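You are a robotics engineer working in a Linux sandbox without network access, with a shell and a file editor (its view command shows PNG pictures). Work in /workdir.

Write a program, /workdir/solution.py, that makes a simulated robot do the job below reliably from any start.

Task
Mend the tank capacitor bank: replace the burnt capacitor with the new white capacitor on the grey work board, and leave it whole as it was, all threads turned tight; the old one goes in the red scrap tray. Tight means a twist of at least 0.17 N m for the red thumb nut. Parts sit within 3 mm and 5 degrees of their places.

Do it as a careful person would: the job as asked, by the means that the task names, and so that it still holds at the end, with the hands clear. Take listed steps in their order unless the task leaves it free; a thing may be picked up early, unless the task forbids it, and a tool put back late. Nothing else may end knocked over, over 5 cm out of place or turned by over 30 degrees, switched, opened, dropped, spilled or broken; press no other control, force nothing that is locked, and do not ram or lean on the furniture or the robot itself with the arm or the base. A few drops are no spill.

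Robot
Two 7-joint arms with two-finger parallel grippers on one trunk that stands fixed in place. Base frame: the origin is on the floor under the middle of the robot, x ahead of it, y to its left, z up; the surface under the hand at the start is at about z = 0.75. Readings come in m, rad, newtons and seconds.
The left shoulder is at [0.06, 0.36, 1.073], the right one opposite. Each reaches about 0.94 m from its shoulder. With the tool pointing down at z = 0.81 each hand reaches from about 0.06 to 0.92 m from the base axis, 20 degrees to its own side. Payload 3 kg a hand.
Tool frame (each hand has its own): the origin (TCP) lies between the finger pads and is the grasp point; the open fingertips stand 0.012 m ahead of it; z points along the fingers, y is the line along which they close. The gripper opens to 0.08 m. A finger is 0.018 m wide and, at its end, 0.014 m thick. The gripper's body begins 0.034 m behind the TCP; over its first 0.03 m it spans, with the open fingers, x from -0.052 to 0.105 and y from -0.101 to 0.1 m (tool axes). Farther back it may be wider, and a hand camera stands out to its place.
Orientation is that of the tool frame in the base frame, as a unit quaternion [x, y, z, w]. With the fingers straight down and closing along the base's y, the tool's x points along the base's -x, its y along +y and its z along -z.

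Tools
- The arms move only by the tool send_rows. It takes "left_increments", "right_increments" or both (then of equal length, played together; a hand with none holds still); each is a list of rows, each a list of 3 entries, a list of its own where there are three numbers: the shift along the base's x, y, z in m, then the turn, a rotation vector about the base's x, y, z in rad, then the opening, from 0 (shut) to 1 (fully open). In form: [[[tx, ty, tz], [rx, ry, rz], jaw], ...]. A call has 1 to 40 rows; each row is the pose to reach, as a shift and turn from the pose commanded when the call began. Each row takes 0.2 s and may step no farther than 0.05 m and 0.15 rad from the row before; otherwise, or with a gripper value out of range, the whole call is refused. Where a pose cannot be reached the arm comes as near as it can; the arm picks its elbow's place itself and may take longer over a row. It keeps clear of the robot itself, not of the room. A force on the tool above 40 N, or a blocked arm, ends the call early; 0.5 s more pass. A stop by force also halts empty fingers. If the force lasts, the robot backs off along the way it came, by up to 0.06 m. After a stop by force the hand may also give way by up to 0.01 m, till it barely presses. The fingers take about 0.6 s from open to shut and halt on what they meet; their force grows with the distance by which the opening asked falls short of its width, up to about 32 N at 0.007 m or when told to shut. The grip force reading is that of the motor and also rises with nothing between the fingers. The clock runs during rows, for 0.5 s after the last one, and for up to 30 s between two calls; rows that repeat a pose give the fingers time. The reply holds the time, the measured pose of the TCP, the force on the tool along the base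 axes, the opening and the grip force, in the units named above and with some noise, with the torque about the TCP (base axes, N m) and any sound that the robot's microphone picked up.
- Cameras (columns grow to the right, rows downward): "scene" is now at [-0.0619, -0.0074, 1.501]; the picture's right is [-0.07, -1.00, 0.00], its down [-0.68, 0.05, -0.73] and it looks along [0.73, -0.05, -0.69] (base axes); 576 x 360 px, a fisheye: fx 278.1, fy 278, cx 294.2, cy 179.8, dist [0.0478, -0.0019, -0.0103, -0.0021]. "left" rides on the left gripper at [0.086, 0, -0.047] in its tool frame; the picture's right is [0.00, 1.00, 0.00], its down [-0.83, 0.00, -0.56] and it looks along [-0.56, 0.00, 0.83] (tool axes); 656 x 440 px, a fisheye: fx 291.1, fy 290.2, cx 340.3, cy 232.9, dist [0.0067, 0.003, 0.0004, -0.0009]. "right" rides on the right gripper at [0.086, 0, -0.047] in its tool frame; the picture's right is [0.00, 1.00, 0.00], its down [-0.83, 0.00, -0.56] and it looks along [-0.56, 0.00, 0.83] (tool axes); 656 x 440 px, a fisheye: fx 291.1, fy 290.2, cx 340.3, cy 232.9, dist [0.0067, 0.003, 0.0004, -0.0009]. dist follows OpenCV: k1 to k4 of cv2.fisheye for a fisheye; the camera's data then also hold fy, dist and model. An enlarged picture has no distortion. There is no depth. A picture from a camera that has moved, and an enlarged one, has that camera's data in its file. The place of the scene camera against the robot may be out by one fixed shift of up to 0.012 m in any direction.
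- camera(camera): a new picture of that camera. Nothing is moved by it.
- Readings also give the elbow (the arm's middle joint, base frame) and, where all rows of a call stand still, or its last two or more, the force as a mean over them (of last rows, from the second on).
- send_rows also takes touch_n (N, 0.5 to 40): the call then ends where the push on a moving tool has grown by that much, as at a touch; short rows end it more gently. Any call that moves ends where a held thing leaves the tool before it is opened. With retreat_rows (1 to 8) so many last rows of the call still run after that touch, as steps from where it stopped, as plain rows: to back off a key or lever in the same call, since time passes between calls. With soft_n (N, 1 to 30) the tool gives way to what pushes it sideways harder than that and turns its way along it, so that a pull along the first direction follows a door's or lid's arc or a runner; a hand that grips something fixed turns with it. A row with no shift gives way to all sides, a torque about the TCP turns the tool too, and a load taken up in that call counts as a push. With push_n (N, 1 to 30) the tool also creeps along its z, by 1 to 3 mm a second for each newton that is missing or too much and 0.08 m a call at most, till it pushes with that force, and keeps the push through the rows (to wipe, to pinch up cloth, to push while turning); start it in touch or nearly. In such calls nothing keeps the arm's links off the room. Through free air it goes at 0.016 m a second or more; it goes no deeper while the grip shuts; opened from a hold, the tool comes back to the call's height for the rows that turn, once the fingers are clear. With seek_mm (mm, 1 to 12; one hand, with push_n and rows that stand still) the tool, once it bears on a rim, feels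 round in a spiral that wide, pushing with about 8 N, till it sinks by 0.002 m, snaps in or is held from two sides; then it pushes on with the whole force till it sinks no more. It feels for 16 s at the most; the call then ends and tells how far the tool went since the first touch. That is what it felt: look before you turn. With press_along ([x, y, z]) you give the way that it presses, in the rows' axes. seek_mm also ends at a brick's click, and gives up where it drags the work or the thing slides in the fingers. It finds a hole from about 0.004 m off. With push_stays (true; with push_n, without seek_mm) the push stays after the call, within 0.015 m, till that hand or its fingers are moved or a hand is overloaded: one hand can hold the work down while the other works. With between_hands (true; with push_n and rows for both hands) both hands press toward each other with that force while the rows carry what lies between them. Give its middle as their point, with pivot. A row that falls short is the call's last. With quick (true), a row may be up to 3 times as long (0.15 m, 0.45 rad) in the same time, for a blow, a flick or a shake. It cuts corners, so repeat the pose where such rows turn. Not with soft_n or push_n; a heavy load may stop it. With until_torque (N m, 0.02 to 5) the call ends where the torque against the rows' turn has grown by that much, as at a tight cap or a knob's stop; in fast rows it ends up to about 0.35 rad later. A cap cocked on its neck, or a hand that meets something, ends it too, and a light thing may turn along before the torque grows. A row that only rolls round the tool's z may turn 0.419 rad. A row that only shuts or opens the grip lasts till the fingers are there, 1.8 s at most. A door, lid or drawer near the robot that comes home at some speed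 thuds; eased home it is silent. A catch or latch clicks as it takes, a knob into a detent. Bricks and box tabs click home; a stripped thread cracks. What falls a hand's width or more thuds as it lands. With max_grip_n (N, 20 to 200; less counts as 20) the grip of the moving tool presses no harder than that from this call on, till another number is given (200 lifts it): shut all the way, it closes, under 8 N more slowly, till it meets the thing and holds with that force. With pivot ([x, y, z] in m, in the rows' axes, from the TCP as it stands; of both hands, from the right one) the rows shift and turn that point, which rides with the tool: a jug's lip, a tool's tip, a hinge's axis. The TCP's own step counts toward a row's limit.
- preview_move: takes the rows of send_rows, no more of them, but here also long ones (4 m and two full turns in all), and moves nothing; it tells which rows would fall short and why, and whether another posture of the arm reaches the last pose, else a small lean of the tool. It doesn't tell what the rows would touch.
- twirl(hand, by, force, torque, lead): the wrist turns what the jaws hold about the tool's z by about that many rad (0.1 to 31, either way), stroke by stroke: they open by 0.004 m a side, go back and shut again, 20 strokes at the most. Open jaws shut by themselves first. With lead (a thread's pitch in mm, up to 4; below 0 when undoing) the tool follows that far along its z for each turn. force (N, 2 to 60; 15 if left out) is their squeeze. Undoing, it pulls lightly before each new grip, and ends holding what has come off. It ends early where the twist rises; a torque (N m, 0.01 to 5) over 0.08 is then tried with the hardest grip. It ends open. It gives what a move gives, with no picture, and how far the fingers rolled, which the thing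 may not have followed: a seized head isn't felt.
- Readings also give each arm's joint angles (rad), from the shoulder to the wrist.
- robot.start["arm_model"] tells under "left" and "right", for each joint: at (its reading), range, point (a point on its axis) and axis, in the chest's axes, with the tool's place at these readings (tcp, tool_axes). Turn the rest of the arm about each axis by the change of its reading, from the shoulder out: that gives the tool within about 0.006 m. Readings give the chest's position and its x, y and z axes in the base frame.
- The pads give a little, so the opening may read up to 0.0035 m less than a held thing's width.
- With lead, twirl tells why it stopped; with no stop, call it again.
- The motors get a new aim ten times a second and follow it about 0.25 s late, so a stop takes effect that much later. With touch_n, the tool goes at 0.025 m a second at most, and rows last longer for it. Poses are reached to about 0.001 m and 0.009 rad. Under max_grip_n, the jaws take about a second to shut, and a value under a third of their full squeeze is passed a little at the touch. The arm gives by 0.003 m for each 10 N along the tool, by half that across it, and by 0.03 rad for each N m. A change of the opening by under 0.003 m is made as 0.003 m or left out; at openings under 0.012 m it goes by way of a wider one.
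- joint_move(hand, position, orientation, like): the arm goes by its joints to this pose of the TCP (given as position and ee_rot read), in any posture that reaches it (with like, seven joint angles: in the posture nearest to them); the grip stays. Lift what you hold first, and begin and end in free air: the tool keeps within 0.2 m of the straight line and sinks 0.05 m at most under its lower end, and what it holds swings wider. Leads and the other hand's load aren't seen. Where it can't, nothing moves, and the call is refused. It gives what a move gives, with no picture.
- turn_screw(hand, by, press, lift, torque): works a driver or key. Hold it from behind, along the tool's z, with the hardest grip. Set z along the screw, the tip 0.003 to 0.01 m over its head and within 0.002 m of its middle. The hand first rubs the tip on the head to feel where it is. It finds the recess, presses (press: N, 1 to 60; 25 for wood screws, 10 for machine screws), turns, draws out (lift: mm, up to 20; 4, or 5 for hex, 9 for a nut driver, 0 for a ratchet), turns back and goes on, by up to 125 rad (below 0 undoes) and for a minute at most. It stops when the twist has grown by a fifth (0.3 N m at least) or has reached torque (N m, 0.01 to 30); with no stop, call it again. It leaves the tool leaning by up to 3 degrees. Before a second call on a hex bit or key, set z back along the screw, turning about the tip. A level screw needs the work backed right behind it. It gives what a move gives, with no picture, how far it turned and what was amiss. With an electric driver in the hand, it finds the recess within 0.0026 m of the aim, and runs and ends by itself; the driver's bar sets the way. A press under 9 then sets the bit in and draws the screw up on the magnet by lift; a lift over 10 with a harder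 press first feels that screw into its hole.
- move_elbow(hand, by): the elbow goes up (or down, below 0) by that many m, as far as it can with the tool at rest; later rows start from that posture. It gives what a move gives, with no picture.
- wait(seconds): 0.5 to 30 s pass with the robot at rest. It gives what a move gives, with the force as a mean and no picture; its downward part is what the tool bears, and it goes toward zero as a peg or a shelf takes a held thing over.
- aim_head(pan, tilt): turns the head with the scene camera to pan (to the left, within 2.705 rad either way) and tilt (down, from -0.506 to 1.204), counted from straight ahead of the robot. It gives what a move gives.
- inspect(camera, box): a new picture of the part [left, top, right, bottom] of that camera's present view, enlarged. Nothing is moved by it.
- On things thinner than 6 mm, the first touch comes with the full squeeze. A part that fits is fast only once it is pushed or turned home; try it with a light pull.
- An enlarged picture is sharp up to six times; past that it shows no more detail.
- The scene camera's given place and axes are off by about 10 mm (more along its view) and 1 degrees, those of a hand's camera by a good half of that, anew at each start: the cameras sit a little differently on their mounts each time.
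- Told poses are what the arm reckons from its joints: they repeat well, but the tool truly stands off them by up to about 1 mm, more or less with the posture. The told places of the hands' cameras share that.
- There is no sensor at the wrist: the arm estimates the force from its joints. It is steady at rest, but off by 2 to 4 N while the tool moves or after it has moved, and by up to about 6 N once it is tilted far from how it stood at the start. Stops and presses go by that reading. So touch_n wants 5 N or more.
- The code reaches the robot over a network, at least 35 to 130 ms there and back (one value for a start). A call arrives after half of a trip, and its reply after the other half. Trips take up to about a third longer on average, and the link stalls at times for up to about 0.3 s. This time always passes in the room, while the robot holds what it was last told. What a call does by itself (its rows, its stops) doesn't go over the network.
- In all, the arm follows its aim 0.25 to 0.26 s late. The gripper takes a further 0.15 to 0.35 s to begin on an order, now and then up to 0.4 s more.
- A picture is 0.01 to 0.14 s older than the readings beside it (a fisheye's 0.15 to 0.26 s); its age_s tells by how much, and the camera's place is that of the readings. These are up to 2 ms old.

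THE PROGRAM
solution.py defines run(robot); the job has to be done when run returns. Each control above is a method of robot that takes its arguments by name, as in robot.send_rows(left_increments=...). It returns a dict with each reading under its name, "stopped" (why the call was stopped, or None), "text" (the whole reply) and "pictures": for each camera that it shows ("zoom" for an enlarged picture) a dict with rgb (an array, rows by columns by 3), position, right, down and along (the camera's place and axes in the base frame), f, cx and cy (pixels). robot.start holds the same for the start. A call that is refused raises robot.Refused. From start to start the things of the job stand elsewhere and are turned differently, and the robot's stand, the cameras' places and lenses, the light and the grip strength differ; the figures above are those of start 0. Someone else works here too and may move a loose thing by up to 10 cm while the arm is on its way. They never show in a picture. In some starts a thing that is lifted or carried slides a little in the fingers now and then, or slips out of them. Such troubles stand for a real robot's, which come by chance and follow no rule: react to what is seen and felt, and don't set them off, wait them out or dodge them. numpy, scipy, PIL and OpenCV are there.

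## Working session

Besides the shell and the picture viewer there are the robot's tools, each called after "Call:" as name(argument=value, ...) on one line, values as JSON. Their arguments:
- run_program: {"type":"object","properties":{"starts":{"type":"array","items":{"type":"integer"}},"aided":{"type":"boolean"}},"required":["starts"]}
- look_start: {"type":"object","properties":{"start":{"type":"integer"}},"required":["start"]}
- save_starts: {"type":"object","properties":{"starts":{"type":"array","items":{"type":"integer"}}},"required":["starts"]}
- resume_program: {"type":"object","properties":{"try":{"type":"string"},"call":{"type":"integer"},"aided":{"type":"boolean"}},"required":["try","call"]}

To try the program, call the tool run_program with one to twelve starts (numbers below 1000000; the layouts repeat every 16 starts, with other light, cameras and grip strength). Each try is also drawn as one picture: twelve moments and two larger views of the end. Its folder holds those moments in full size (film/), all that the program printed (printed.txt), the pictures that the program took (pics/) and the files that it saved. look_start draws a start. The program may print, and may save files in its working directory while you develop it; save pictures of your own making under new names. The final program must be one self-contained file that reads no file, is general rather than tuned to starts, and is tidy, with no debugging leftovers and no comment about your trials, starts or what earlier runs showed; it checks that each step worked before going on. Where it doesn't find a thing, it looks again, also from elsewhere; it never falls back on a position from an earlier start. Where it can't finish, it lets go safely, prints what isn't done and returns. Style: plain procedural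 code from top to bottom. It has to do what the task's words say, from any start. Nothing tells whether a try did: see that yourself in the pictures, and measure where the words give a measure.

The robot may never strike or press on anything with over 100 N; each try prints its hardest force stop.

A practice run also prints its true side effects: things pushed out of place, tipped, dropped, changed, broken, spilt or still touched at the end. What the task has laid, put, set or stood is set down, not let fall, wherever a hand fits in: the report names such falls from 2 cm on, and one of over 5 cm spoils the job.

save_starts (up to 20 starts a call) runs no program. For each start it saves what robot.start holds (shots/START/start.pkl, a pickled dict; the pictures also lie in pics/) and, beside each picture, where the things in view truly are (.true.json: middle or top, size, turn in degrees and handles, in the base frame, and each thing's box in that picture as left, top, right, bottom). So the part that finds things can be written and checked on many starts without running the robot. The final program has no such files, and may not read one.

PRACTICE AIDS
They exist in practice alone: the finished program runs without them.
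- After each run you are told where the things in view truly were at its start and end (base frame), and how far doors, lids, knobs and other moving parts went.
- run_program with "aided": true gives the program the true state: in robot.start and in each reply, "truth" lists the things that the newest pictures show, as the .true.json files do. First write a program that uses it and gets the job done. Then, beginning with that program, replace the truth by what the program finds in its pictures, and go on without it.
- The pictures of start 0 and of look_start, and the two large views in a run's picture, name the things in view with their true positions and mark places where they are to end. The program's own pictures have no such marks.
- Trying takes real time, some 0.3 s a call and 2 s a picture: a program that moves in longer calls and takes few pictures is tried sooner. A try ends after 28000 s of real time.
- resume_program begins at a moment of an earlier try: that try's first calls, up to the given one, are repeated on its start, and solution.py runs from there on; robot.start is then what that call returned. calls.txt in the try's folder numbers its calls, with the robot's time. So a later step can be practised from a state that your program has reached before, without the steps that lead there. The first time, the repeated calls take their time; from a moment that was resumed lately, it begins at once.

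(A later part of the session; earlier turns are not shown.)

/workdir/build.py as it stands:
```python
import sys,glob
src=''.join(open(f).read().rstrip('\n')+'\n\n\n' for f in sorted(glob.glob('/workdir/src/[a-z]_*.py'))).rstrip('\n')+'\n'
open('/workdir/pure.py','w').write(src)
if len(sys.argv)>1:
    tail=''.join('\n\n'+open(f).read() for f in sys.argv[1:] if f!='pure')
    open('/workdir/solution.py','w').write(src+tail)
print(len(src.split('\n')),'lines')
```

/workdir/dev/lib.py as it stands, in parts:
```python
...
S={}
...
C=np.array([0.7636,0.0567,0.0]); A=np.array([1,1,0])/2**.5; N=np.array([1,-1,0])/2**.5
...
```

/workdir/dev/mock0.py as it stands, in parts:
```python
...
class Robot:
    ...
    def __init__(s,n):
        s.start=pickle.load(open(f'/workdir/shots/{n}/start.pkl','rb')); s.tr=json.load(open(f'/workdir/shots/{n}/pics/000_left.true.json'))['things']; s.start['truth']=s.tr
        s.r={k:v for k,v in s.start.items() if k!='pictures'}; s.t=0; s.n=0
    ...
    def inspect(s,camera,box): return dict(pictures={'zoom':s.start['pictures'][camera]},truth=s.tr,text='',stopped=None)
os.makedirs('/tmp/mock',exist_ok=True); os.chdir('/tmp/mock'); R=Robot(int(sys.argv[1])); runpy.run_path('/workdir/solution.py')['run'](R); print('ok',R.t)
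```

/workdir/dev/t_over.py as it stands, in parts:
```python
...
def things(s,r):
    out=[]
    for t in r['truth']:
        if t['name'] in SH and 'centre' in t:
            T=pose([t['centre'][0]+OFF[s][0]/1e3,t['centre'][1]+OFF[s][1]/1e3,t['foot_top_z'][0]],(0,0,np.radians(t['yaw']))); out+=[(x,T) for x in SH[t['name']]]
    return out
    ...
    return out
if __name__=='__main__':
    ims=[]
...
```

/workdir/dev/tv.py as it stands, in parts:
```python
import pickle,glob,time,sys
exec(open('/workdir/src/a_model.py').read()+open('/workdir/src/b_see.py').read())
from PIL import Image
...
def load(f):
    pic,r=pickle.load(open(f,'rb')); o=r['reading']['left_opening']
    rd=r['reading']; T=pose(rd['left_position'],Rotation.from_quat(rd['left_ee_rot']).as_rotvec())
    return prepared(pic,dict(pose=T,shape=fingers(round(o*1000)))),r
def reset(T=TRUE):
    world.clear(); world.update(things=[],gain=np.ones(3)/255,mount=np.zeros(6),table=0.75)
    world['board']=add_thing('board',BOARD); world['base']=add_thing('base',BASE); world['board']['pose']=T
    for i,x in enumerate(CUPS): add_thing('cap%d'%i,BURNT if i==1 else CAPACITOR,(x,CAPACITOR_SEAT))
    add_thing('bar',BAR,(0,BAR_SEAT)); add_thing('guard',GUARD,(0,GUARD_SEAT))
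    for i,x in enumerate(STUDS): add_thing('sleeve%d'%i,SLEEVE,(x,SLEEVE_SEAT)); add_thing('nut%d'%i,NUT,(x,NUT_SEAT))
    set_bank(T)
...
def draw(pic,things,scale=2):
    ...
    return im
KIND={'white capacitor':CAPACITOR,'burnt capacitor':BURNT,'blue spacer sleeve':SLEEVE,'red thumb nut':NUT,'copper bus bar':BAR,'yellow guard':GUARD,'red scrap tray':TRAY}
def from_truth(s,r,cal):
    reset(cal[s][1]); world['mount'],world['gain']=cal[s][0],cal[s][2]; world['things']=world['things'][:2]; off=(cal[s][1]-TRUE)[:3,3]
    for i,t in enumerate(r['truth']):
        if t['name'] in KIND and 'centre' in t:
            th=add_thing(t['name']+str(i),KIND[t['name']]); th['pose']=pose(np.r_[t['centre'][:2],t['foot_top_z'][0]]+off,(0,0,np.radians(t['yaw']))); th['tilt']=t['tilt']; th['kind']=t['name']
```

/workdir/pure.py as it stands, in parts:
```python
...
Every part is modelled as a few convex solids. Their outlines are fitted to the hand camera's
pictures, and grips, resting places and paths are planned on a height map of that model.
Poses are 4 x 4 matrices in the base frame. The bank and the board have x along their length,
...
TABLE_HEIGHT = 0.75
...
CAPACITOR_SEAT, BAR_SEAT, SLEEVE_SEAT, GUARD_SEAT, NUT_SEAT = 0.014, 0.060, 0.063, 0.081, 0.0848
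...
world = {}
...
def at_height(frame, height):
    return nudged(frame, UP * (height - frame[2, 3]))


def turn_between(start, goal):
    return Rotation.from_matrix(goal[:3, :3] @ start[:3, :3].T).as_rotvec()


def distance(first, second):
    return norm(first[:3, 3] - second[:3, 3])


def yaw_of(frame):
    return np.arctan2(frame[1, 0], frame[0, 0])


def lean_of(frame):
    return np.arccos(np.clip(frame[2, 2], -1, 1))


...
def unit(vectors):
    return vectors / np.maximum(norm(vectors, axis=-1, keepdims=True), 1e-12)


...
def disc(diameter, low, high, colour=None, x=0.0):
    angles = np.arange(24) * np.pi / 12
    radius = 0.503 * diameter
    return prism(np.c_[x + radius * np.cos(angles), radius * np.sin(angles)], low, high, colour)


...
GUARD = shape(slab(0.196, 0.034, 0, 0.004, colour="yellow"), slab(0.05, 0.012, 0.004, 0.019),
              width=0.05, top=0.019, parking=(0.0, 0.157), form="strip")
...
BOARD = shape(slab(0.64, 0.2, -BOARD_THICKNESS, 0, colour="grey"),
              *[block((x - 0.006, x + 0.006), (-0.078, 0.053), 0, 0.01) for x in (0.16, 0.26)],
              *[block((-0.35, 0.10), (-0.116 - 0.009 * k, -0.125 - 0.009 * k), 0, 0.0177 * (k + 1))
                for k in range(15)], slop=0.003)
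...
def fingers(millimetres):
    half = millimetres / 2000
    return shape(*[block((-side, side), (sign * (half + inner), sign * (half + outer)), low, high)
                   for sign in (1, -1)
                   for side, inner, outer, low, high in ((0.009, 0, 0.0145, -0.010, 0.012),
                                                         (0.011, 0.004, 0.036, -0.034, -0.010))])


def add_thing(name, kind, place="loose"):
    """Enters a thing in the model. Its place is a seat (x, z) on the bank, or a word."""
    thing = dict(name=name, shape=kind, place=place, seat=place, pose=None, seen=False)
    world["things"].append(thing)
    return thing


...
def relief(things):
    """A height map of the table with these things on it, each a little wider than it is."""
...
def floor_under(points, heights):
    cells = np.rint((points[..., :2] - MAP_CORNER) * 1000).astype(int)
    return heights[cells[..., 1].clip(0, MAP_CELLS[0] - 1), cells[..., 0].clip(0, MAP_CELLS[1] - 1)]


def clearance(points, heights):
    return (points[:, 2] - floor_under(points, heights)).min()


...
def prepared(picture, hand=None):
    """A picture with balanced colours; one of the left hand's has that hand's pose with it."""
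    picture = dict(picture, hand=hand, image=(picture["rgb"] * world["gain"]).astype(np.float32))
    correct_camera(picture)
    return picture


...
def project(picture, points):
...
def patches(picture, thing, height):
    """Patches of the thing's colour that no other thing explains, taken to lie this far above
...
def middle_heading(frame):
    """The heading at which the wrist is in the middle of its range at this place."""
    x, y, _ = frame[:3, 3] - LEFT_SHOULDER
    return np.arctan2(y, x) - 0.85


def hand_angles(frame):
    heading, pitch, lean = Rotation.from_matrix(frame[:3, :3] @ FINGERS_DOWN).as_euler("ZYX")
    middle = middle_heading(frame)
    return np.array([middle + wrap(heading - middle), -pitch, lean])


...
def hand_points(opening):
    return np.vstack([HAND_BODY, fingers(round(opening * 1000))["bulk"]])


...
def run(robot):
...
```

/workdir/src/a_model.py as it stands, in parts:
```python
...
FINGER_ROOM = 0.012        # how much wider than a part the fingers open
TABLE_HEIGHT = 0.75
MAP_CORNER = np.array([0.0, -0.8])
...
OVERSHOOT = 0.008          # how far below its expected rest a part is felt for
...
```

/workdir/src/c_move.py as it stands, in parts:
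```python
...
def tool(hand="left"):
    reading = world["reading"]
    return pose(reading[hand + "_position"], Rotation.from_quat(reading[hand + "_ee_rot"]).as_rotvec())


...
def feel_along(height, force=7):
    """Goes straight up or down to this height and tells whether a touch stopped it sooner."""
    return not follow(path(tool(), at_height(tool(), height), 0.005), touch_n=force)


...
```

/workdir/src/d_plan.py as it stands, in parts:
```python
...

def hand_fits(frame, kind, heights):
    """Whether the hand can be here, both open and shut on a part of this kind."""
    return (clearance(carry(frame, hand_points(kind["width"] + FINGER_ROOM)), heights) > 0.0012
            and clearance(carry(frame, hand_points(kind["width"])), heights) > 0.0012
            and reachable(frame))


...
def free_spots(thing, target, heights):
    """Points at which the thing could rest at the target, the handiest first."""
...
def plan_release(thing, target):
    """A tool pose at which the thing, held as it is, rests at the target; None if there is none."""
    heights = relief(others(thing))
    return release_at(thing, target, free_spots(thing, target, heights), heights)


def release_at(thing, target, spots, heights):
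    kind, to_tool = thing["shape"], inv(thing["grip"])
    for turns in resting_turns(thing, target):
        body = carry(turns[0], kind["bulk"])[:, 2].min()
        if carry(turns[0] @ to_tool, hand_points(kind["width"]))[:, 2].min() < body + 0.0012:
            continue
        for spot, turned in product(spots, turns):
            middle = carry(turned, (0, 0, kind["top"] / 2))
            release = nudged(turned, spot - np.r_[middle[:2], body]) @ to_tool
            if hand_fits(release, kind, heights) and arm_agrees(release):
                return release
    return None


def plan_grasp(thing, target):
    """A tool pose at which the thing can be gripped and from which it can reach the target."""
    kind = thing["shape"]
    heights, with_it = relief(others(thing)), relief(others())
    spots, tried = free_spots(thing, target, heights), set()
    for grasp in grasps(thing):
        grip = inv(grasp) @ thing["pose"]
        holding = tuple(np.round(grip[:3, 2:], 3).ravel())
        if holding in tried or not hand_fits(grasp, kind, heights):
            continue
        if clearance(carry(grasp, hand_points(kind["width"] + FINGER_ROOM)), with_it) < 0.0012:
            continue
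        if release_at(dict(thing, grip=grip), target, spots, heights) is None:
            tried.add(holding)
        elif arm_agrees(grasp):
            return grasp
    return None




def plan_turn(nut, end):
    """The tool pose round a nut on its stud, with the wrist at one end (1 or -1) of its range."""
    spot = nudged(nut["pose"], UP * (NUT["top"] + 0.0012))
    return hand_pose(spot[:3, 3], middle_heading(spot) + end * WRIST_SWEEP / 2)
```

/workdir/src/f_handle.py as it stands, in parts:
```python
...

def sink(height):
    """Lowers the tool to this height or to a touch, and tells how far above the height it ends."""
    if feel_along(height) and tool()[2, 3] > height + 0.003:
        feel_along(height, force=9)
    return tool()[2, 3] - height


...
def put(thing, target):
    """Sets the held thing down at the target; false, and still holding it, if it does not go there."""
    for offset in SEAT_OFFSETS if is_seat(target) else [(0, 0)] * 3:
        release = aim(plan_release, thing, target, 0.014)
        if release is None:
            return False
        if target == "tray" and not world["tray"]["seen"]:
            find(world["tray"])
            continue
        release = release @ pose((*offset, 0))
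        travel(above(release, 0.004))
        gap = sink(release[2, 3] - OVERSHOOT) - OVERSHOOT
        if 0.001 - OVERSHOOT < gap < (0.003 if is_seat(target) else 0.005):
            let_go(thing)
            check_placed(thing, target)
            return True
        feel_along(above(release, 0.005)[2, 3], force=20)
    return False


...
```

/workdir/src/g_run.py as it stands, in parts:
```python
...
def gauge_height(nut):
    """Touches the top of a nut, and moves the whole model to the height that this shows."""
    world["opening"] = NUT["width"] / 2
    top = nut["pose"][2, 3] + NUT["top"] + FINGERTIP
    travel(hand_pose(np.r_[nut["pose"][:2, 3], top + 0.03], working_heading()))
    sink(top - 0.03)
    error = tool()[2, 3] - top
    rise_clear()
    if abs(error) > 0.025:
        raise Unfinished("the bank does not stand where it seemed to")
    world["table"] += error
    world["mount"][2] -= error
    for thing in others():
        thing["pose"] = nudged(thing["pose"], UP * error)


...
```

```bash
cd /workdir && cat > dev/mock.py <<'E'
"""python3 dev/mock.py LAYOUT SEED [faults]   faults: slide, drop=N:mode, move=name"""
import pickle,json,sys,os,time,importlib.util,numpy as np,cv2
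from numpy.linalg import inv,norm
from scipy.spatial.transform import Rotation as Rot
sp=importlib.util.spec_from_file_location('M','/workdir/pure.py'); M=importlib.util.module_from_spec(sp); sp.loader.exec_module(M)
pose,carry,nudged,UP=M.pose,M.carry,M.nudged,M.UP
RED,BLUE,WHITE,YEL,BROWN,GREY,DARK,COP,MET=(200,45,40),(50,75,160),(205,200,185),(230,200,40),(135,80,55),(140,140,140),(35,28,24),(220,140,80),(170,165,160)
def dense(solids,step=0.0015):
    out=[]
    for s in solids:
        lo,hi=s['corners'].min(0),s['corners'].max(0)
        g=np.stack(np.meshgrid(*[np.linspace(a,b,int((b-a)/step)+2) for a,b in zip(lo,hi)]),-1).reshape(-1,3)
        d=(g@s['normals'].T-s['offsets']).max(1); out+=[g[(d<1e-6)&(d>-step)],s['corners']]
    return np.vstack(out)
def mk(name,kind,T,cols,extra=()):
    sol=list(zip(kind['filled'],cols+[cols[-1]]*30))+list(extra)
    return dict(name=name,kind=kind,T=T,sol=sol,pts=dense(kind['filled']) if 'width' in kind else None,seat=None,home=T.copy())
NOM=pose(); NOM[:3,:3]=np.array([[0,1,0],[-0.8269,0,-0.5624],[-0.5624,0,0.8269]]).T; NOM[:3,:3]=Rot.from_matrix(NOM[:3,:3]).as_matrix(); NOM[:3,3]=[0.086,0,-0.047]
class Robot:
    class Refused(Exception): pass
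    def __init__(s,n,seed,faults):
        s.rng=r=np.random.default_rng(seed); s.faults=faults; s.start=pickle.load(open(f'/workdir/shots/{n}/start.pkl','rb'))
        tr=[t for c in ('left','scene','right') for t in json.load(open(f'/workdir/shots/{n}/pics/000_{c}.true.json'))['things']]
        cap=[t for t in tr if t['name']=='white capacitor' and t['centre'][2]<0.79][0]; tray=[t for t in tr if t['name']=='red scrap tray'][0]
        B=pose((0.7636,0.0567,0.756),(0,0,np.pi/4)); s.base=mk('base',M.BASE,B.copy(),[BROWN,(80,50,35),MET,MET,DARK])
        s.things=[mk('board',M.BOARD,B,[GREY,(180,140,80),(180,140,80),(170,165,150)]),s.base]
        def seat(name,kind,x,z,cols,extra=()):
            t=mk(name,kind,B@pose((x,0,z)),cols,extra); t['seat']=(x,z); t['x']=x; s.things.append(t); return t
        bot=[(M.disc(0.0261,-0.0001,0.002),BLUE)]
        for k,x in enumerate(M.CUPS):
            if k==1: seat('burnt',M.BURNT,x,M.CAPACITOR_SEAT,[DARK])
            else: seat('cap%d'%k,M.CAPACITOR,x,M.CAPACITOR_SEAT,[BLUE,WHITE,MET],bot)
        seat('bar',M.BAR,0,M.BAR_SEAT,[RED,COP]); seat('guard',M.GUARD,0,M.GUARD_SEAT,[YEL,DARK])
        for k,x in enumerate(M.STUDS):
            seat('sleeve%d'%k,M.SLEEVE,x,M.SLEEVE_SEAT,[BLUE]); seat('nut%d'%k,M.NUT,x,M.NUT_SEAT,[RED])['gap']=-0.0002
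        s.things.append(mk('new',M.CAPACITOR,pose(np.r_[cap['centre'][:2],0.756]),[BLUE,WHITE,MET],bot))
        s.things.append(mk('tray',M.TRAY,pose(np.r_[tray['top'][:2],0.756],(0,0,np.radians(tray['yaw']))),[(170,35,30),RED]))
        s.C=pose(s.start['left_position'],Rot.from_quat(s.start['left_ee_rot']).as_rotvec()); s.o=0.08; s.held=None; s.t=0; s.picks=0; s.npic=0
        s.r={k:v for k,v in s.start.items() if k!='pictures'}; s.err=np.zeros(3); s.off=r.normal(0,0.0003,3); s.cpu=time.process_time(); s.own=0
        s.mount=pose(r.normal(0,[0.004,0.004,0.008]),r.normal(0,0.006,3)); s.cast=r.uniform(0.85,1.1,3)*r.uniform(0.6,1.1)
        p=s.pic=s.start['pictures']['left']; v,u=np.mgrid[:440,:656]; x,y=(u-p['cx'])/p['f'],(v-p['cy'])/p['fy']; rd=np.hypot(x,y)+1e-9; th=rd.copy()
        for _ in range(6): th=rd/np.polyval([*p['dist'][::-1],1],th**2)
        s.rays=np.dstack([x/rd*np.sin(th),y/rd*np.sin(th),np.cos(th)]).astype(np.float32); s.heading=None
    def log(s,*a): print('   [mock %.0f]'%s.t,*a,flush=True)
    def true(s): return nudged(s.C,s.err+s.off)
    def enter(s): s.own+=time.process_time()-s.cpu; s.t+=time.process_time()-s.cpu+0.1
    def reply(s,stopped=None,text=''):
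        T=nudged(s.C,s.err); s.r.update(left_position=T[:3,3].round(4).tolist(),left_ee_rot=Rot.from_matrix(T[:3,:3]).as_quat().round(3).tolist(),left_opening=round(s.o,4),t=round(s.t,1),stopped=stopped,text=text)
        s.cpu=time.process_time(); return dict(s.r)
    def named(s,n): return [t for t in s.things if t['name']==n][0]
    def inside(s,P,skip=()):
        hits=[]
        if (P[:,2]<0.75-0.0002).any(): hits.append('table')
        lo,hi=P.min(0),P.max(0)
        for t in s.things:
            if t['name'] in skip: continue
            c=carry(t['T'],t['kind']['bulk'][:]) if 'box' not in t or t['box'][0] is not t['T'] else None
            if c is not None: t['box']=(t['T'],c.min(0),c.max(0))
            a,b=t['box'][1:]
            if (lo>b).any() or (hi<a).any(): continue
            Q=P[((P>a)&(P<b)).all(1)]
            if not len(Q): continue
            d=carry(inv(t['T']),Q)@t['kind']['normals'].T-t['kind']['offsets']
            if (np.maximum.reduceat(d,t['kind']['firsts'],axis=1)<-0.0003).any(): hits.append(t['name'])
        return hits
    def seat_of(s,t,T):
        L=inv(s.base['T'])@T; k=t['kind']
        if M.lean_of(L)>0.06: return None
        xs,z={id(M.NUT):(M.STUDS,M.NUT_START),id(M.SLEEVE):(M.STUDS,M.SLEEVE_SEAT),id(M.BAR):((0,),M.BAR_SEAT),id(M.GUARD):((0,),M.GUARD_SEAT)}.get(id(k),(M.CUPS,M.CAPACITOR_SEAT))
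        for x in xs:
            e=np.hypot(L[0,3]-x,abs(L[1,3])+(0.084*abs(np.sin(M.yaw_of(L))) if k['form']=='strip' else 0))
            if e<(0.004 if t.get('on') else 0.0014): return x,z,L[2,3]-z
    def blocked(s,T):
        h=s.held; skip=[h['name']] if h else []
        hits=s.inside(carry(T,M.hand_points(s.o+0.002*bool(h))),skip)
        if h and 'gap' not in h:
            H=T@h['grip']; st=s.seat_of(h,H)
            if st:
                h['on']=(inv(s.base['T'])@H)[2,3]<(0.099 if st[1]>0.05 else 0.02)
                if st[2]<-0.0012: hits.append('seat')
            else: h['on']=False; hits+=s.inside(carry(H,h['pts'][::3]),skip)
        return hits
    def land(s,t,T):
        lean=M.lean_of(T); ax=M.unit(np.cross(T[:3,2],UP)); T=nudged(T,turn=ax*(lean if lean<0.5 else lean-np.pi/2)); st=s.seat_of(t,T)
        if st and not any(o['seat']==st[:2] for o in s.things if o is not t):
            t['seat']=st[:2]; t['T']=s.base['T']@pose((st[0],0,st[1]),UP*(M.yaw_of(T)-M.yaw_of(s.base['T']))*(t['kind']['form']!='strip'))
            if t['kind'] is M.NUT: t['gap']=0.006
            return st[2]
        M.world['table']=0.75; H=M.relief([dict(pose=o['T'],shape=o['kind']) for o in s.things if o is not t]); c=M.clearance(carry(T,t['pts']),H); t['T']=nudged(T,-UP*c); return c
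    def jaw(s,o):
        T=s.true()
        if s.held:
            if o>s.o+0.002:
                h=s.held; s.held=None
                if 'gap' not in h:
                    f=s.land(h,h['T']); s.log('release',h['name'],'seat' if h['seat'] else np.round((inv(s.base['T'])@h['T'])[:3,3]*1e3),'fall %.1f'%(f*1e3),'lean %.2f'%M.lean_of(h['T']))
                s.o=o
            return
        if o<s.o:
            for t in s.things:
                if t['pts'] is None: continue
                P=carry(inv(T)@t['T'],t['pts']); P=P[(abs(P[:,0])<0.009)&(P[:,2]>-0.01)&(P[:,2]<0.012)&(abs(P[:,1])<s.o/2+0.001)]
                if len(P) and np.ptp(P[:,1])>o:
                    s.o=np.ptp(P[:,1])-0.0007; s.held=t; t['grip']=pose((0,-(P[:,1].max()+P[:,1].min())/2,0))@inv(T)@t['T']; t['on']=bool(t['seat']); t['z0']=T[2,3]
                    if 'gap' not in t: t['seat']=None; s.picked(t)
                    return
        s.o=o
    def picked(s,t):
        s.picks+=1; t['z0']=s.true()[2,3]; t['fault']=s.faults.get('drop%d'%s.picks) or ('slide' if 'slide' in s.faults and s.rng.random()<0.4 else None)
        a=M.hand_angles(s.C); s.log('pick',s.picks,t['name'],'grip',(t['grip'][:3,3]*1e3).round(1),'heading %.0f tilt %.2f'%(np.degrees(a[0]),a[1]))
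    def step(s,C,touch):
        h=s.held; T=nudged(C,s.err+s.off); turn=M.turn_between(s.C,C)[2]
        if h and 'gap' in h:
            h['gap']=float(np.clip(h['gap']+turn/2/np.pi*0.001,-0.0003,0.006)); h['T']=s.base['T']@pose((h['seat'][0],0,M.NUT_SEAT+max(h['gap'],0)))
            if T[2,3]-h['z0']>0.0025:
                if h['gap']<0.006: s.err=s.err*(1,1,0)+UP*(h['z0']+0.001-C[2,3]-s.off[2]); s.C=C; return None
                del h['gap']; h['seat']=None; h['grip']=inv(M.at_height(T,h['z0']))@h['T']; s.picked(h)
            else: s.err[2]=np.clip(s.err[2],-0.0005,0.0005)
        hits=s.blocked(T)
        if hits and not (C[2,3]>s.C[2,3]+1e-5 and s.blocked(s.true())):
            if not touch: s.log('CRASH',hits,C[:3,3].round(3))
            elif hits!=['seat']: s.log('touch',hits)
            return 'touch'
        s.C=C
        if h and 'gap' not in h:
            h['T']=T@h['grip']
            if h.get('fault') and T[2,3]-h['z0']>0.03:
                f=h.pop('fault')
                if f=='slide': h['grip']=pose(UP*s.rng.uniform(0.002,0.004))@h['grip']; s.log('slide'); return None
                s.held=None; s.o=0.0; h['on']=False
                for _ in range(500):
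                    D=h['T'] if f=='back' else nudged(h['T'],np.r_[s.rng.normal(0,0.06,2),0.1],UP*s.rng.normal(0,0.4 if h['kind']['form']=='strip' else 3))
                    if f=='lie': D=nudged(D,turn=D[:3,0]*np.pi/2)
                    s.land(h,D); P=carry(h['T'],h['pts']); L=carry(inv(s.base['T']),P)
                    if f=='back' or (P[:,2].min()<0.757 and L[:,1].min()>-0.11 and L[:,1].max()<0.19): break
                s.log('DROP',h['name'],f,np.round((inv(s.base['T'])@h['T'])[:3,3]*1e3),'yaw %.0f'%np.degrees(M.yaw_of(h['T']))); return 'the held thing left the tool'
        m=s.faults.get('move')
        if m and s.picks>=int(s.faults.get('after',0)) and not s.held and M.distance(T,s.named(m)['T'])<0.13:
            t=s.named(m); del s.faults['move']; group=[t]+([o for o in s.things if o['seat']] if m=='base' else [])
            for _ in range(500):
                a=s.rng.uniform(0,7); D=nudged(t['T'],np.r_[np.cos(a),np.sin(a),0]*s.rng.uniform(0.04,0.1),UP*s.rng.normal(0,0.2)); P=carry(D,t['kind']['bulk'])
                M.world['table']=0.75; H=M.relief([dict(pose=o['T'],shape=o['kind']) for o in s.things if not any(o is g for g in group)])
                if np.ptp(M.floor_under(P,cv2.dilate(H,np.ones((15,15),np.uint8))))<0.001 and abs(M.clearance(P,H))<0.001 and (m!='base' or norm(D[:2,3]-(0.06,0.36))<0.75): break
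            X=D@inv(t['T'])
            for o in group: o['T']=X@o['T']
            s.log('MOVED',m,np.round((inv(s.things[0]['T'])@t['T'])[:3,3]*1e3))
    def send_rows(s,left_increments=None,right_increments=None,touch_n=None):
        s.enter(); rows=left_increments or right_increments; json.dumps(rows); a=np.zeros(3); b=np.zeros(3)
        if not 0<len(rows)<=40: raise s.Refused('rows %d'%len(rows))
        for d,r,j in rows:
            w=(Rot.from_rotvec(r)*Rot.from_rotvec(b).inv()).as_rotvec(); pure=norm(d-a)<1e-9 and norm(w[:2])<1e-6
            if norm(d-a)>0.05 or norm(w)>(0.419 if pure else 0.15) or not 0<=j<=1: raise s.Refused('step %s %s %s'%(d-a,w,j))
            a,b=np.array(d),np.array(r)
        s.t+=0.5
        if right_increments: s.t+=0.2*len(rows); return s.reply()
        C0=s.C.copy()
        for d,r,j in rows:
            G=nudged(C0,d,r); A=s.C.copy(); w=M.turn_between(A,G); o=s.o; s.jaw(j*0.08); s.t+=0.2 if abs(o-s.o)<0.003 or M.distance(A,G)>0 else 1.0
            n=int(max(M.distance(A,G)/(0.0005 if touch_n else 0.008),norm(w)/0.1))+1
            to=G[:3,3]-0.207*G[:3,2]-M.LEFT_SHOULDER; al=to@G[:3,2]
            if np.hypot(al,norm(to-al*G[:3,2])-0.088)>0.7195 or abs(M.hand_angles(G)[0]-M.middle_heading(G))>2.85: s.log('OUT OF REACH',G[:3,3].round(3),M.hand_angles(G).round(2)); return s.reply()
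            for k in range(1,n+1):
                stop=s.step(nudged(A,(G-A)[:3,3]*k/n,w*k/n),touch_n)
                if stop: s.t+=0.5; return s.reply(stop)
        if not touch_n and M.distance(C0,s.C)>0.01: s.err=s.rng.normal(0,0.0003,3)
        return s.reply()
    def wait(s,seconds): s.enter(); s.t+=seconds; return s.reply()
    def preview_move(s,left_increments): s.enter(); assert len(left_increments)<=40; s.cpu=time.process_time(); return dict(text='every row is in reach')
    def twirl(s,hand,by,force,torque,lead):
        s.enter(); s.jaw(0); h=s.held; g=h['gap']; h['gap']=max(g-by/6.28*0.001,-0.0003); s.jaw(0.037); s.t+=5; a=(g-h['gap'])*6280; s.log('twirl',h['name'],round(a,2))
        return s.reply(None,'fingers rolled: %.2f\n'%(a+0.1)+('stopped: the twist' if a<by-0.01 else ''))
    def camera(s,camera):
        s.enter(); T=s.true(); Cm=T@s.mount@NOM; told=nudged(s.C,s.err)@NOM; eye=Cm[:3,3]; R=s.rays@Cm[:3,:3].T.astype(np.float32)
        z=np.where(R[...,2]<-1e-3,(0.75-eye[2])/np.minimum(R[...,2],-1e-3),9).astype(np.float32); L=carry(inv(s.things[0]['T']),eye+R*z[...,None])
        im=np.where(((L[...,1]<0.2)&(L[...,0]>-0.38)&(z<9))[...,None],np.float32((150,100,62))*(1+0.08*np.sin(L[...,1:2]*700)),np.float32((170,160,135))).astype(np.float32)
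        cam=dict(s.pic,eye=eye,axes=Cm[:3,:3])
        for F,sol in [(t['T'],t['sol']) for t in s.things]+[(T,[(x,(45,42,38)) for x in M.fingers(round(s.o*1000))['filled']])]:
            e=carry(inv(F),eye)
            for x,col in sol:
                px=M.project(cam,carry(F,np.vstack([x['points'],x['corners']]))); u0,v0=np.clip(px.min(0)-3,0,700).astype(int); u1,v1=np.clip(px.max(0)+4,0,700).astype(int)
                if u1<=u0 or v1<=v0 or u0>=656 or v0>=440: continue
                N=(x['normals']@F[:3,:3].T).astype(np.float32); sl=R[v0:v1,u0:u1]@N.T+np.float32(1e-9); cr=(x['offsets']-x['normals']@e).astype(np.float32)/sl
                en=np.where(sl<0,cr,0); k=en.argmax(-1); en=en.max(-1); hit=(en<np.where(sl>0,cr,9).min(-1))&(en<z[v0:v1,u0:u1])&(en>0)
                z[v0:v1,u0:u1][hit]=en[hit]; im[v0:v1,u0:u1][hit]=np.float32(col)*(0.75+0.25*N[k[hit]]@np.float32((-0.3,0.2,0.93)))[:,None]
        im=np.clip(cv2.GaussianBlur(im,(0,0),0.8)*s.cast+s.rng.normal(0,2,im.shape),0,255).astype(np.uint8); s.npic+=1; s.last=im
        p=dict(s.pic,rgb=im,position=told[:3,3],right=told[:3,0],down=told[:3,1],along=told[:3,2]); s.cpu=time.process_time()
        return dict(pictures={'left':p},text='',stopped=None)
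    def verdict(s):
        bad=[t['name'] for t in s.things if t['name'] not in ('board','base','tray','burnt') and not t['seat']]+[t['name']+' loose' for t in s.things if t.get('gap',-1)>-0.0002]
        if abs(carry(inv(s.named('tray')['T']),s.named('burnt')['T'][:3,3])).max()>0.045: bad.append('burnt')
        print('VERDICT','ok' if not bad else bad,'t %.0f own cpu %.0f pictures %d'%(s.t,s.own,s.npic))
if __name__=='__main__':
    os.makedirs('/tmp/mock',exist_ok=True); os.chdir('/tmp/mock')
    R=Robot(int(sys.argv[1]),int(sys.argv[2]),dict((a.split('=')+[1])[:2] for a in sys.argv[3:]))
    sp=importlib.util.spec_from_file_location('S',os.environ.get('SOL','/workdir/pure.py')); S=importlib.util.module_from_spec(sp); sp.loader.exec_module(S)
    try: S.run(R)
    finally: R.verdict(); cv2.imwrite('/tmp/mock/last.png',R.last[...,::-1])
E
cat > dev/t7.py <<'E'
exec(open('/workdir/pure.py').read())
import pickle
class R: pass
for n in range(16):
    R.start=pickle.load(open(f'shots/{n}/start.pkl','rb'))
    world.clear(); world.update(robot=R, reading=R.start, things=[], held=None, opening=0.04,table=TABLE_HEIGHT, mount=np.zeros(6), gain=np.full(3, 1 / 255)); world['board']=add_thing('b',BOARD)
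    print(n,end=' ')
    for c,p in R.start['pictures'].items():
        print(c,[(((m[:2]-(0.7636,0.0567))*1e3).round().astype(int).tolist(),round(l*1e3),round(np.degrees(y)%180)) for m,l,y in patches(prepared(p),dict(name='',shape=GUARD),GUARD_SEAT+0.01)],end=' ')
    print()
E
python3 dev/t7.py
```

```text
0 scene [([22, 16], 170, 45)] right [([-7, 0], 180, 44), ([314, 75], 47, 29)] left [([-4, -3], 192, 45), ([-105, -257], 56, 50)] 
1 scene [([17, 16], 168, 46), ([-101, -290], 52, 44)] right [([3, 5], 174, 43)] left [([-8, 7], 180, 44), ([317, 192], 43, 167)] 
2 scene [([-16, 5], 161, 46)] right [([1, -3], 191, 45)] left [([-19, 8], 181, 44), ([319, 162], 34, 180)] 
3 scene [([31, 21], 187, 42), ([-104, -278], 57, 42)] right [([-11, -24], 177, 44), ([-108, -293], 54, 45)] left [([-16, 19], 183, 42), ([296, 156], 61, 7), ([-123, -230], 55, 48)] 
4 scene [([-9, 9], 177, 44)] right [([6, 5], 207, 45), ([-110, -303], 65, 43)] left [([29, 44], 73, 50), ([-125, -242], 61, 51), ([281, 159], 60, 177), ([-63, -44], 52, 8)] 
5 scene [([4, 5], 165, 44)] right [([-24, 6], 191, 45), ([270, 49], 72, 32), ([-138, -304], 61, 42)] left [([4, -8], 192, 45), ([-106, -276], 60, 46)] 
6 scene [([12, 12], 182, 42), ([-107, -261], 50, 39)] right [([-1, -6], 193, 43), ([-97, -285], 60, 44)] left [([6, -1], 194, 44), ([-95, -239], 60, 50), ([320, 164], 37, 3)] 
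7 scene [([-25, 4], 151, 45), ([308, 133], 34, 13)] right [([-9, -4], 187, 45)] left [([-10, -1], 194, 44)] 
8 scene [([35, 6], 165, 45), ([-92, -292], 50, 43)] right [([-16, -7], 197, 46), ([295, 62], 59, 31), ([-119, -295], 61, 44)] left [([-19, 4], 185, 45), ([-118, -246], 61, 51), ([315, 163], 43, 175)] 
9 scene [([16, 18], 180, 43), ([-112, -282], 56, 42)] right [([-16, -15], 184, 44), ([306, 50], 50, 37), ([-122, -301], 58, 43)] left [([-3, -1], 200, 46), ([-110, -268], 67, 53), ([-15, -235], 57, 23)] 
10 scene [([34, 0], 180, 42), ([-100, -302], 54, 41)] right [([-3, -7], 207, 45), ([-116, -305], 63, 43)] left [([-41, -48], 63, 29), ([-123, -263], 61, 49), ([50, 42], 49, 157), ([303, 170], 56, 1)] 
11 scene [([-17, -2], 164, 45)] right [([-13, -13], 186, 44)] left [([-14, 22], 153, 43)] 
12 scene [([10, 4], 180, 43), ([-116, -291], 56, 41)] right [([-8, -8], 186, 44), ([308, 65], 46, 36), ([-110, -294], 60, 44)] left [([-5, 7], 191, 45), ([-105, -251], 64, 51)] 
13 scene [([7, 18], 181, 44), ([-120, -279], 53, 43)] right [([-4, -3], 191, 44), ([320, 74], 50, 43), ([-111, -291], 58, 44)] left [([-8, -10], 201, 45), ([-110, -257], 46, 42), ([321, 176], 35, 174)] 
14 scene [([56, 51], 79, 36), ([-9, -14], 70, 34)] right [([-5, -3], 197, 45)] left [([29, 43], 60, 33), ([293, 162], 52, 4), ([-61, -39], 48, 12)] 
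15 scene [([11, 18], 175, 43), ([-119, -281], 62, 39)] right [([-8, -12], 204, 45)] left [([-1, -5], 198, 44), ([-118, -260], 64, 52), ([306, 149], 56, 178), ([-23, -231], 57, 19)] 
```

```bash
cd /workdir && time python3 dev/mock.py 2 1 2>&1 | tail -60
```

```text
   [mock 26] touch ['nut0']
   [mock 27] touch ['nut0']
   [mock 112] pick 1 nut0 grip [-1.4  0.4 14.1] heading 77 tilt -0.00
   [mock 122] touch ['board']
   [mock 124] touch ['board']
   [mock 125] release nut0 [129.  76.  -0.] fall 0.1 lean 0.00
   [mock 210] pick 2 nut1 grip [-2.   2.3 14.1] heading 88 tilt -0.00
Stopped: there is no place to put the nut 2 down. Not done: taking the bank apart, putting the burnt capacitor in the tray, fitting the new capacitor, putting the bank together, tightening the nuts.
   [mock 224] touch ['board']
   [mock 225] touch ['board']
   [mock 226] release nut1 [177.  74.  -0.] fall -0.3 lean 0.00
VERDICT ['nut0', 'nut1', 'new', 'burnt'] t 235 own cpu 4 pictures 12
real	0m15.826s
user	0m26.834s
sys	0m0.339s
```

```bash
cd /workdir && df -h . | tail -1 && python3 - <<'E'
def sub(f,a,b,n=1):
    s=open(f).read(); assert s.count(a)>=1,(f,a); open(f,'w').write(s.replace(a,b))
F='src/f_handle.py'; D='src/d_plan.py'
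sub(F,'''def sink(height):
    """Lowers the tool to this height or to a touch, and tells how far above the height it ends."""
    if feel_along(height) and tool()[2, 3] > height + 0.003:
        feel_along(height, force=9)
''','''def sink(height, overshoot=0.0):
    """Lowers the tool to a touch, or this far past the height; tells how far above that it ends."""
    if feel_along(height - overshoot) and tool()[2, 3] > height + 0.003:
        feel_along(height - overshoot, force=9)
''')
sub(F,'gap = sink(release[2, 3] - OVERSHOOT) - OVERSHOOT','gap = sink(release[2, 3], OVERSHOOT)')
sub('src/g_run.py','''    sink(top - 0.03)
    error = tool()[2, 3] - top
''','''    error = sink(top, 0.03)
''')
sub(D,'NUT["top"] + 0.0012','NUT["top"] + 0.002')
sub(D,'''def hand_fits(frame, kind, heights):''','''def hand_fits(frame, kind, heights, margin=MARGIN):''')
sub(D,'''heights) > 0.0012
            and clearance(carry(frame, hand_points(kind["width"])), heights) > 0.0012''','''heights) > margin
            and clearance(carry(frame, hand_points(kind["width"])), heights) > margin''')
sub(D,'''    return release_at(thing, target, free_spots(thing, target, heights), heights)


def release_at(thing, target, spots, heights):''','''    spots = free_spots(thing, target, heights)
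    release = release_at(thing, target, spots, heights, MARGIN)
    return release_at(thing, target, spots, heights, -MARGIN) if release is None else release


def release_at(thing, target, spots, heights, margin):''')
sub(D,'< body + 0.0012','< body + margin')
sub(D,'if hand_fits(release, kind, heights) and','if hand_fits(release, kind, heights, margin) and')
sub(D,'with_it) < 0.0012','with_it) < MARGIN')
sub(D,'target, spots, heights) is None','target, spots, heights, MARGIN) is None')
sub('src/a_model.py','TABLE_HEIGHT = 0.75','MARGIN = 0.0012            # least room between the hand and anything else\nTABLE_HEIGHT = 0.75')
E
cat > dev/trace.py <<'E'
import numpy as np
from numpy.linalg import inv
TRUE=np.eye(4); c=np.sqrt(.5); TRUE[:3,:3]=[[c,-c,0],[c,c,0],[0,0,1]]; TRUE[:3,3]=(0.7636,0.0567,0.756)
def fmt(v):
    if isinstance(v,np.ndarray) and v.shape==(4,4):
        L=inv(TRUE)@v; return '<%.1f %.1f %.1f y%.1f l%.1f>'%(*(L[:3,3]*1e3),np.degrees(np.arctan2(L[1,0],L[0,0])),np.degrees(np.arccos(min(1,abs(L[2,2])))))
    if isinstance(v,dict): return v.get('name','pic')
    if isinstance(v,(float,np.floating)): return '%.4g'%v
    if isinstance(v,(tuple,list)): return '('+','.join(fmt(x) for x in v[:4])+')'
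    if isinstance(v,np.ndarray): return str(v.round(3)) if v.size<7 else 'array'
    return getattr(v,'__name__',str(v))
def attach(S,level=1):
    W=S.world; st=dict(share=None)
    def out(*a): print('%6.1f'%W['reading']['t'],*a,flush=True)
    def wrap(name,before=False,extra=None,when=None):
        if not hasattr(S,name): return
        f=getattr(S,name)
        def g(*a,**k):
            if before: out('>',name,*[fmt(x) for x in a])
            r=f(*a,**k)
            if not before and (when is None or when(r,a)): out('  ',name,*[fmt(x) for x in a if not (isinstance(x,dict) and 'rgb' in x)],'=',fmt(r),extra(*a) if extra else '')
            return r
        g.__name__=name; setattr(S,name,g)
    f=S.fit
    def fit(*a,**k):
        r=f(*a,**k); st['share']=r[1]; st['fit']=r[0]; return r
    S.fit=fit
    for n in ('transfer','find','refind_bank','run_down','tighten','withdraw'): wrap(n,True)
    wrap('survey_bank',extra=lambda *a:'%s mount %s share %s gain %s'%(fmt(W['base']['pose']),(W['mount']*1e3).round(1),fmt(st['share']),(W['gain']*255).round(2)))
    wrap('gauge_height',extra=lambda *a:'table %.4f'%W['table']); wrap('spot_bank'); wrap('darkest')
    wrap('spot',extra=lambda t,p:fmt(t['pose'])+' board '+fmt(W['board']['pose']))
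    wrap('examine',extra=lambda t,g:fmt(t['pose'])+' '+fmt(t['place'])); wrap('search',when=lambda r,a:r[0] is not None)
    wrap('height_on_stud')
    wrap('sink',when=lambda r,a:len(a)>1 or r>0.002,extra=lambda *a:'F%s'%W['reading']['left_wrist_force'])
    wrap('track_bank',extra=lambda p:fmt(st['fit'])+' '+fmt(st['share']),when=lambda r,a:level>1 or (st['share'] or 0)<0.75)
    wrap('track',extra=lambda t,p:fmt(t['pose'])+' '+fmt(st['share']),when=lambda r,a:level>2 or (st['share'] is not None and st['share']<0.6))
    if level>1:
        wrap('track_load',extra=lambda p:'grip %s'%(W['held']['grip'][:3,3]*1e3).round(1)); wrap('aim')
        wrap('lift',extra=lambda t:'grip %s'%(t['grip'][:3,3]*1e3).round(1))
E
sed -i "s|^    try: S.run(R)|    sys.path.insert(0,'/workdir/dev'); import trace as _t\n    if os.environ.get('TR'): import importlib.machinery as im; im.SourceFileLoader('tr','/workdir/dev/trace.py').load_module().attach(S,int(os.environ['TR'])); print('true mount',((R.mount@NOM-NOM)[:3,3]*1e3).round(1),(Rot.from_matrix(R.mount[:3,:3]).as_rotvec()*1e3).round(1),'off',R.off*1e3)\n    try: S.run(R)|; s|    sys.path.insert(0,'/workdir/dev'); import trace as _t\n||" dev/mock.py; mv dev/trace.py dev/tracer.py; sed -i "/import trace as _t/d; s|dev/trace.py|dev/tracer.py|" dev/mock.py; export OMP_NUM_THREADS=1 OPENBLAS_NUM_THREADS=1; python3 build.py; time TR=2 python3 dev/mock.py 2 1 2>&1 | head -60
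```

```text
/dev/vda        252G  6.3G   75G   8% /
1276 lines
true mount [-5.4  3.7  3.3] [-3.2  3.5  2.2] off [0.10367526 0.24648544 0.09913112]
   1.5    spot_bank = <-7.9 14.9 0.0 y1.0 l0.0> 
  20.0    survey_bank guard (nut 1,nut 2) = (pic,pic,pic,pic) <-0.3 -0.1 0.0 y0.0 l0.0> mount [-5.4  3.6  3.3 -3.1  3.1  1.7] share 0.8759 gain [1.56 1.29 1.36]
   [mock 26] touch ['nut0']
  26.5    sink 0.8658 0.03 = -0.0002 F[-0.1, 0.0, 0.0]
  27.7    gauge_height nut 1 = None table 0.7498
  27.7    darkest (capacitor 1,capacitor 2,capacitor 3,capacitor 4) (pic,pic,pic,pic) = capacitor 2 
  27.7    search scrap tray (pic) = (<-254.7 34.4 -0.2 y-0.5 l0.0>,1) 
  27.7    search scrap tray (pic) = (<-254.2 11.5 -0.2 y-0.2 l0.0>,0.3098) 
  27.7    search scrap tray (pic) = (<-254.6 33.2 -0.2 y-0.1 l0.0>,1) 
  27.7    search scrap tray (pic) = (<-255.8 33.5 -0.2 y-90.6 l0.0>,1) 
  27.7    spot scrap tray (pic,pic,pic,pic) = None <-254.7 34.4 -0.2 y-0.5 l0.0> board <-0.3 -0.2 -0.2 y0.0 l0.0>
  27.7    search new capacitor (pic) = (<-160.5 -23.9 -0.2 y-43.2 l0.0>,0.9667) 
  27.7    search new capacitor (pic) = (<-162.8 -14.1 -0.2 y-46.4 l0.0>,0.09417) 
  27.7    search new capacitor (pic) = (<-160.4 -23.8 -0.2 y-46.5 l0.0>,0.9606) 
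  27.7    search new capacitor (pic) = (<-160.2 -23.7 -0.2 y-45.2 l0.0>,0.9795) 
  27.7    search new capacitor (pic) = (<-160.8 -23.3 -0.2 y-49.3 l0.0>,0.7992) 
  27.7    spot new capacitor (pic,pic,pic,pic) = None <-160.2 -23.7 -0.2 y-45.2 l0.0> board <-0.3 -0.2 -0.2 y0.0 l0.0>
  27.7 > transfer nut 1 parked
  35.7    track_bank = True <-0.3 -1.3 -0.2 y0.3 l0.0> 0.9259
  35.7    aim plan_turn nut 1 -1 0.04 = <-84.3 -1.8 99.6 y-97.8 l0.0> 
   [mock 111] pick 1 nut0 grip [-1.4  0.4 14.9] heading 77 tilt -0.00
 112.1    lift nut 1 = None grip [ 0.  0. 15.]
 118.3    track_load = None grip [-0.   0.  14.9]
 118.3    aim plan_release nut 1 parked 0.014 = <127.7 76.9 14.7 y90.0 l0.0> 
   [mock 121] touch ['board']
 121.2    sink 0.7707 0.008 = 0.000169 F[-0.1, 0.0, 0.0]
   [mock 122] release nut0 [129.  76.  -0.] fall 0.1 lean 0.00
 124.0 > transfer nut 2 parked
 131.3    track_bank = True <-0.1 -2.2 -0.2 y-0.7 l0.0> 1
 131.3    aim plan_turn nut 2 -1 0.04 = <83.9 -3.2 99.6 y-86.2 l0.0> 
   [mock 206] pick 2 nut1 grip [-2.   2.3 14.9] heading 88 tilt -0.00
 207.9    lift nut 2 = None grip [ 0.  0. 15.]
 214.3    track_load = None grip [-0.   0.  14.2]
 214.3    aim plan_release nut 2 parked 0.014 = <175.7 76.9 14.0 y90.0 l0.0> 
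   [mock 216] touch ['board']
 217.0    sink 0.77 0.008 = 0.0009312 F[-0.1, 0.0, 0.0]
   [mock 218] release nut1 [177.  75.  -0.] fall 0.1 lean 0.00
 220.0 > transfer guard parked
 223.0    track_bank = True <-0.3 1.3 -0.2 y0.1 l0.0> 1
 223.0    aim plan_grasp guard parked 0.05 = <-0.3 1.3 98.3 y90.1 l0.0> 
   [mock 227] pick 3 guard grip [-2.3  0.  17.4] heading -45 tilt -0.00
 229.6    lift guard = None grip [-0.9  0.  17.5]
 232.8    track_load = None grip [-1.5 -0.  17.7]
 232.8    aim plan_release guard parked 0.014 = <-0.4 158.3 11.5 y90.0 l0.0> 
   [mock 235] touch ['table']
 235.5    sink 0.7675 0.008 = 3.152e-05 F[-0.1, 0.0, 0.0]
   [mock 236] release guard [ -0. 156.  -6.] fall 0.2 lean 0.00
 238.3 > transfer sleeve 1 parked
 241.3    track_bank = True <-0.3 3.0 -0.2 y0.0 l0.0> 0.9365
 241.3    aim plan_grasp sleeve 1 parked 0.05 = <-84.3 3.0 82.0 y90.0 l0.0> 
   [mock 245] pick 4 sleeve0 grip [-2.8  0.  19.1] heading -45 tilt -0.00
 248.8    lift sleeve 1 = None grip [ 0.3 -0.  19.2]
 251.8    track_load = None grip [ 0.3  0.  17.4]
 251.8    aim plan_release sleeve 1 parked 0.014 = <-0.3 76.5 17.2 y90.0 l0.0> 
   [mock 254] touch ['board']
 254.5    sink 0.7732 0.008 = 0.001837 F[-0.1, 0.0, 0.0]
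   [mock 255] release sleeve0 [ 0. 73. -0.] fall -0.0 lean 0.00
 257.3 > transfer sleeve 2 parked
 260.2    track_bank = True <-0.3 3.1 -0.2 y0.1 l0.0> 0.9267
real	0m18.181s
user	0m17.704s
sys	0m0.437s
```

```bash
cd /workdir && cat > dev/t8.py <<'E'
exec(open('/workdir/dev/tv.py').read())
cal=pickle.load(open('dev/cal.pkl','rb'))
rows=[]
for s in (2,6,7,9,13):
    ims=[]
    for tag in ('sleeve_near','bar_aim'):
        f=sorted(glob.glob(f'runs/007_start{s}/p*_{tag}.pkl'))
        if not f: f=sorted(glob.glob(f'runs/007_start{s}/p*_bar_near.pkl'))
        f=f[0]; r=pickle.load(open(f,'rb'))[1]; from_truth(s,r,cal); p,r=load(f)
        im=draw(p,[world['base']],2); u,v=(project(p,carry(world['base']['pose'],(-0.03 if tag[0]=='s' else 0,0.02,0.013)))*2).astype(int)
        ims.append(im[max(v-100,0):max(v-100,0)+230,u-330:u+330])
    rows.append(np.hstack(ims))
Image.fromarray(np.vstack(rows)).save('m.png')
E
python3 dev/t8.py
```

```text
(no output)
```

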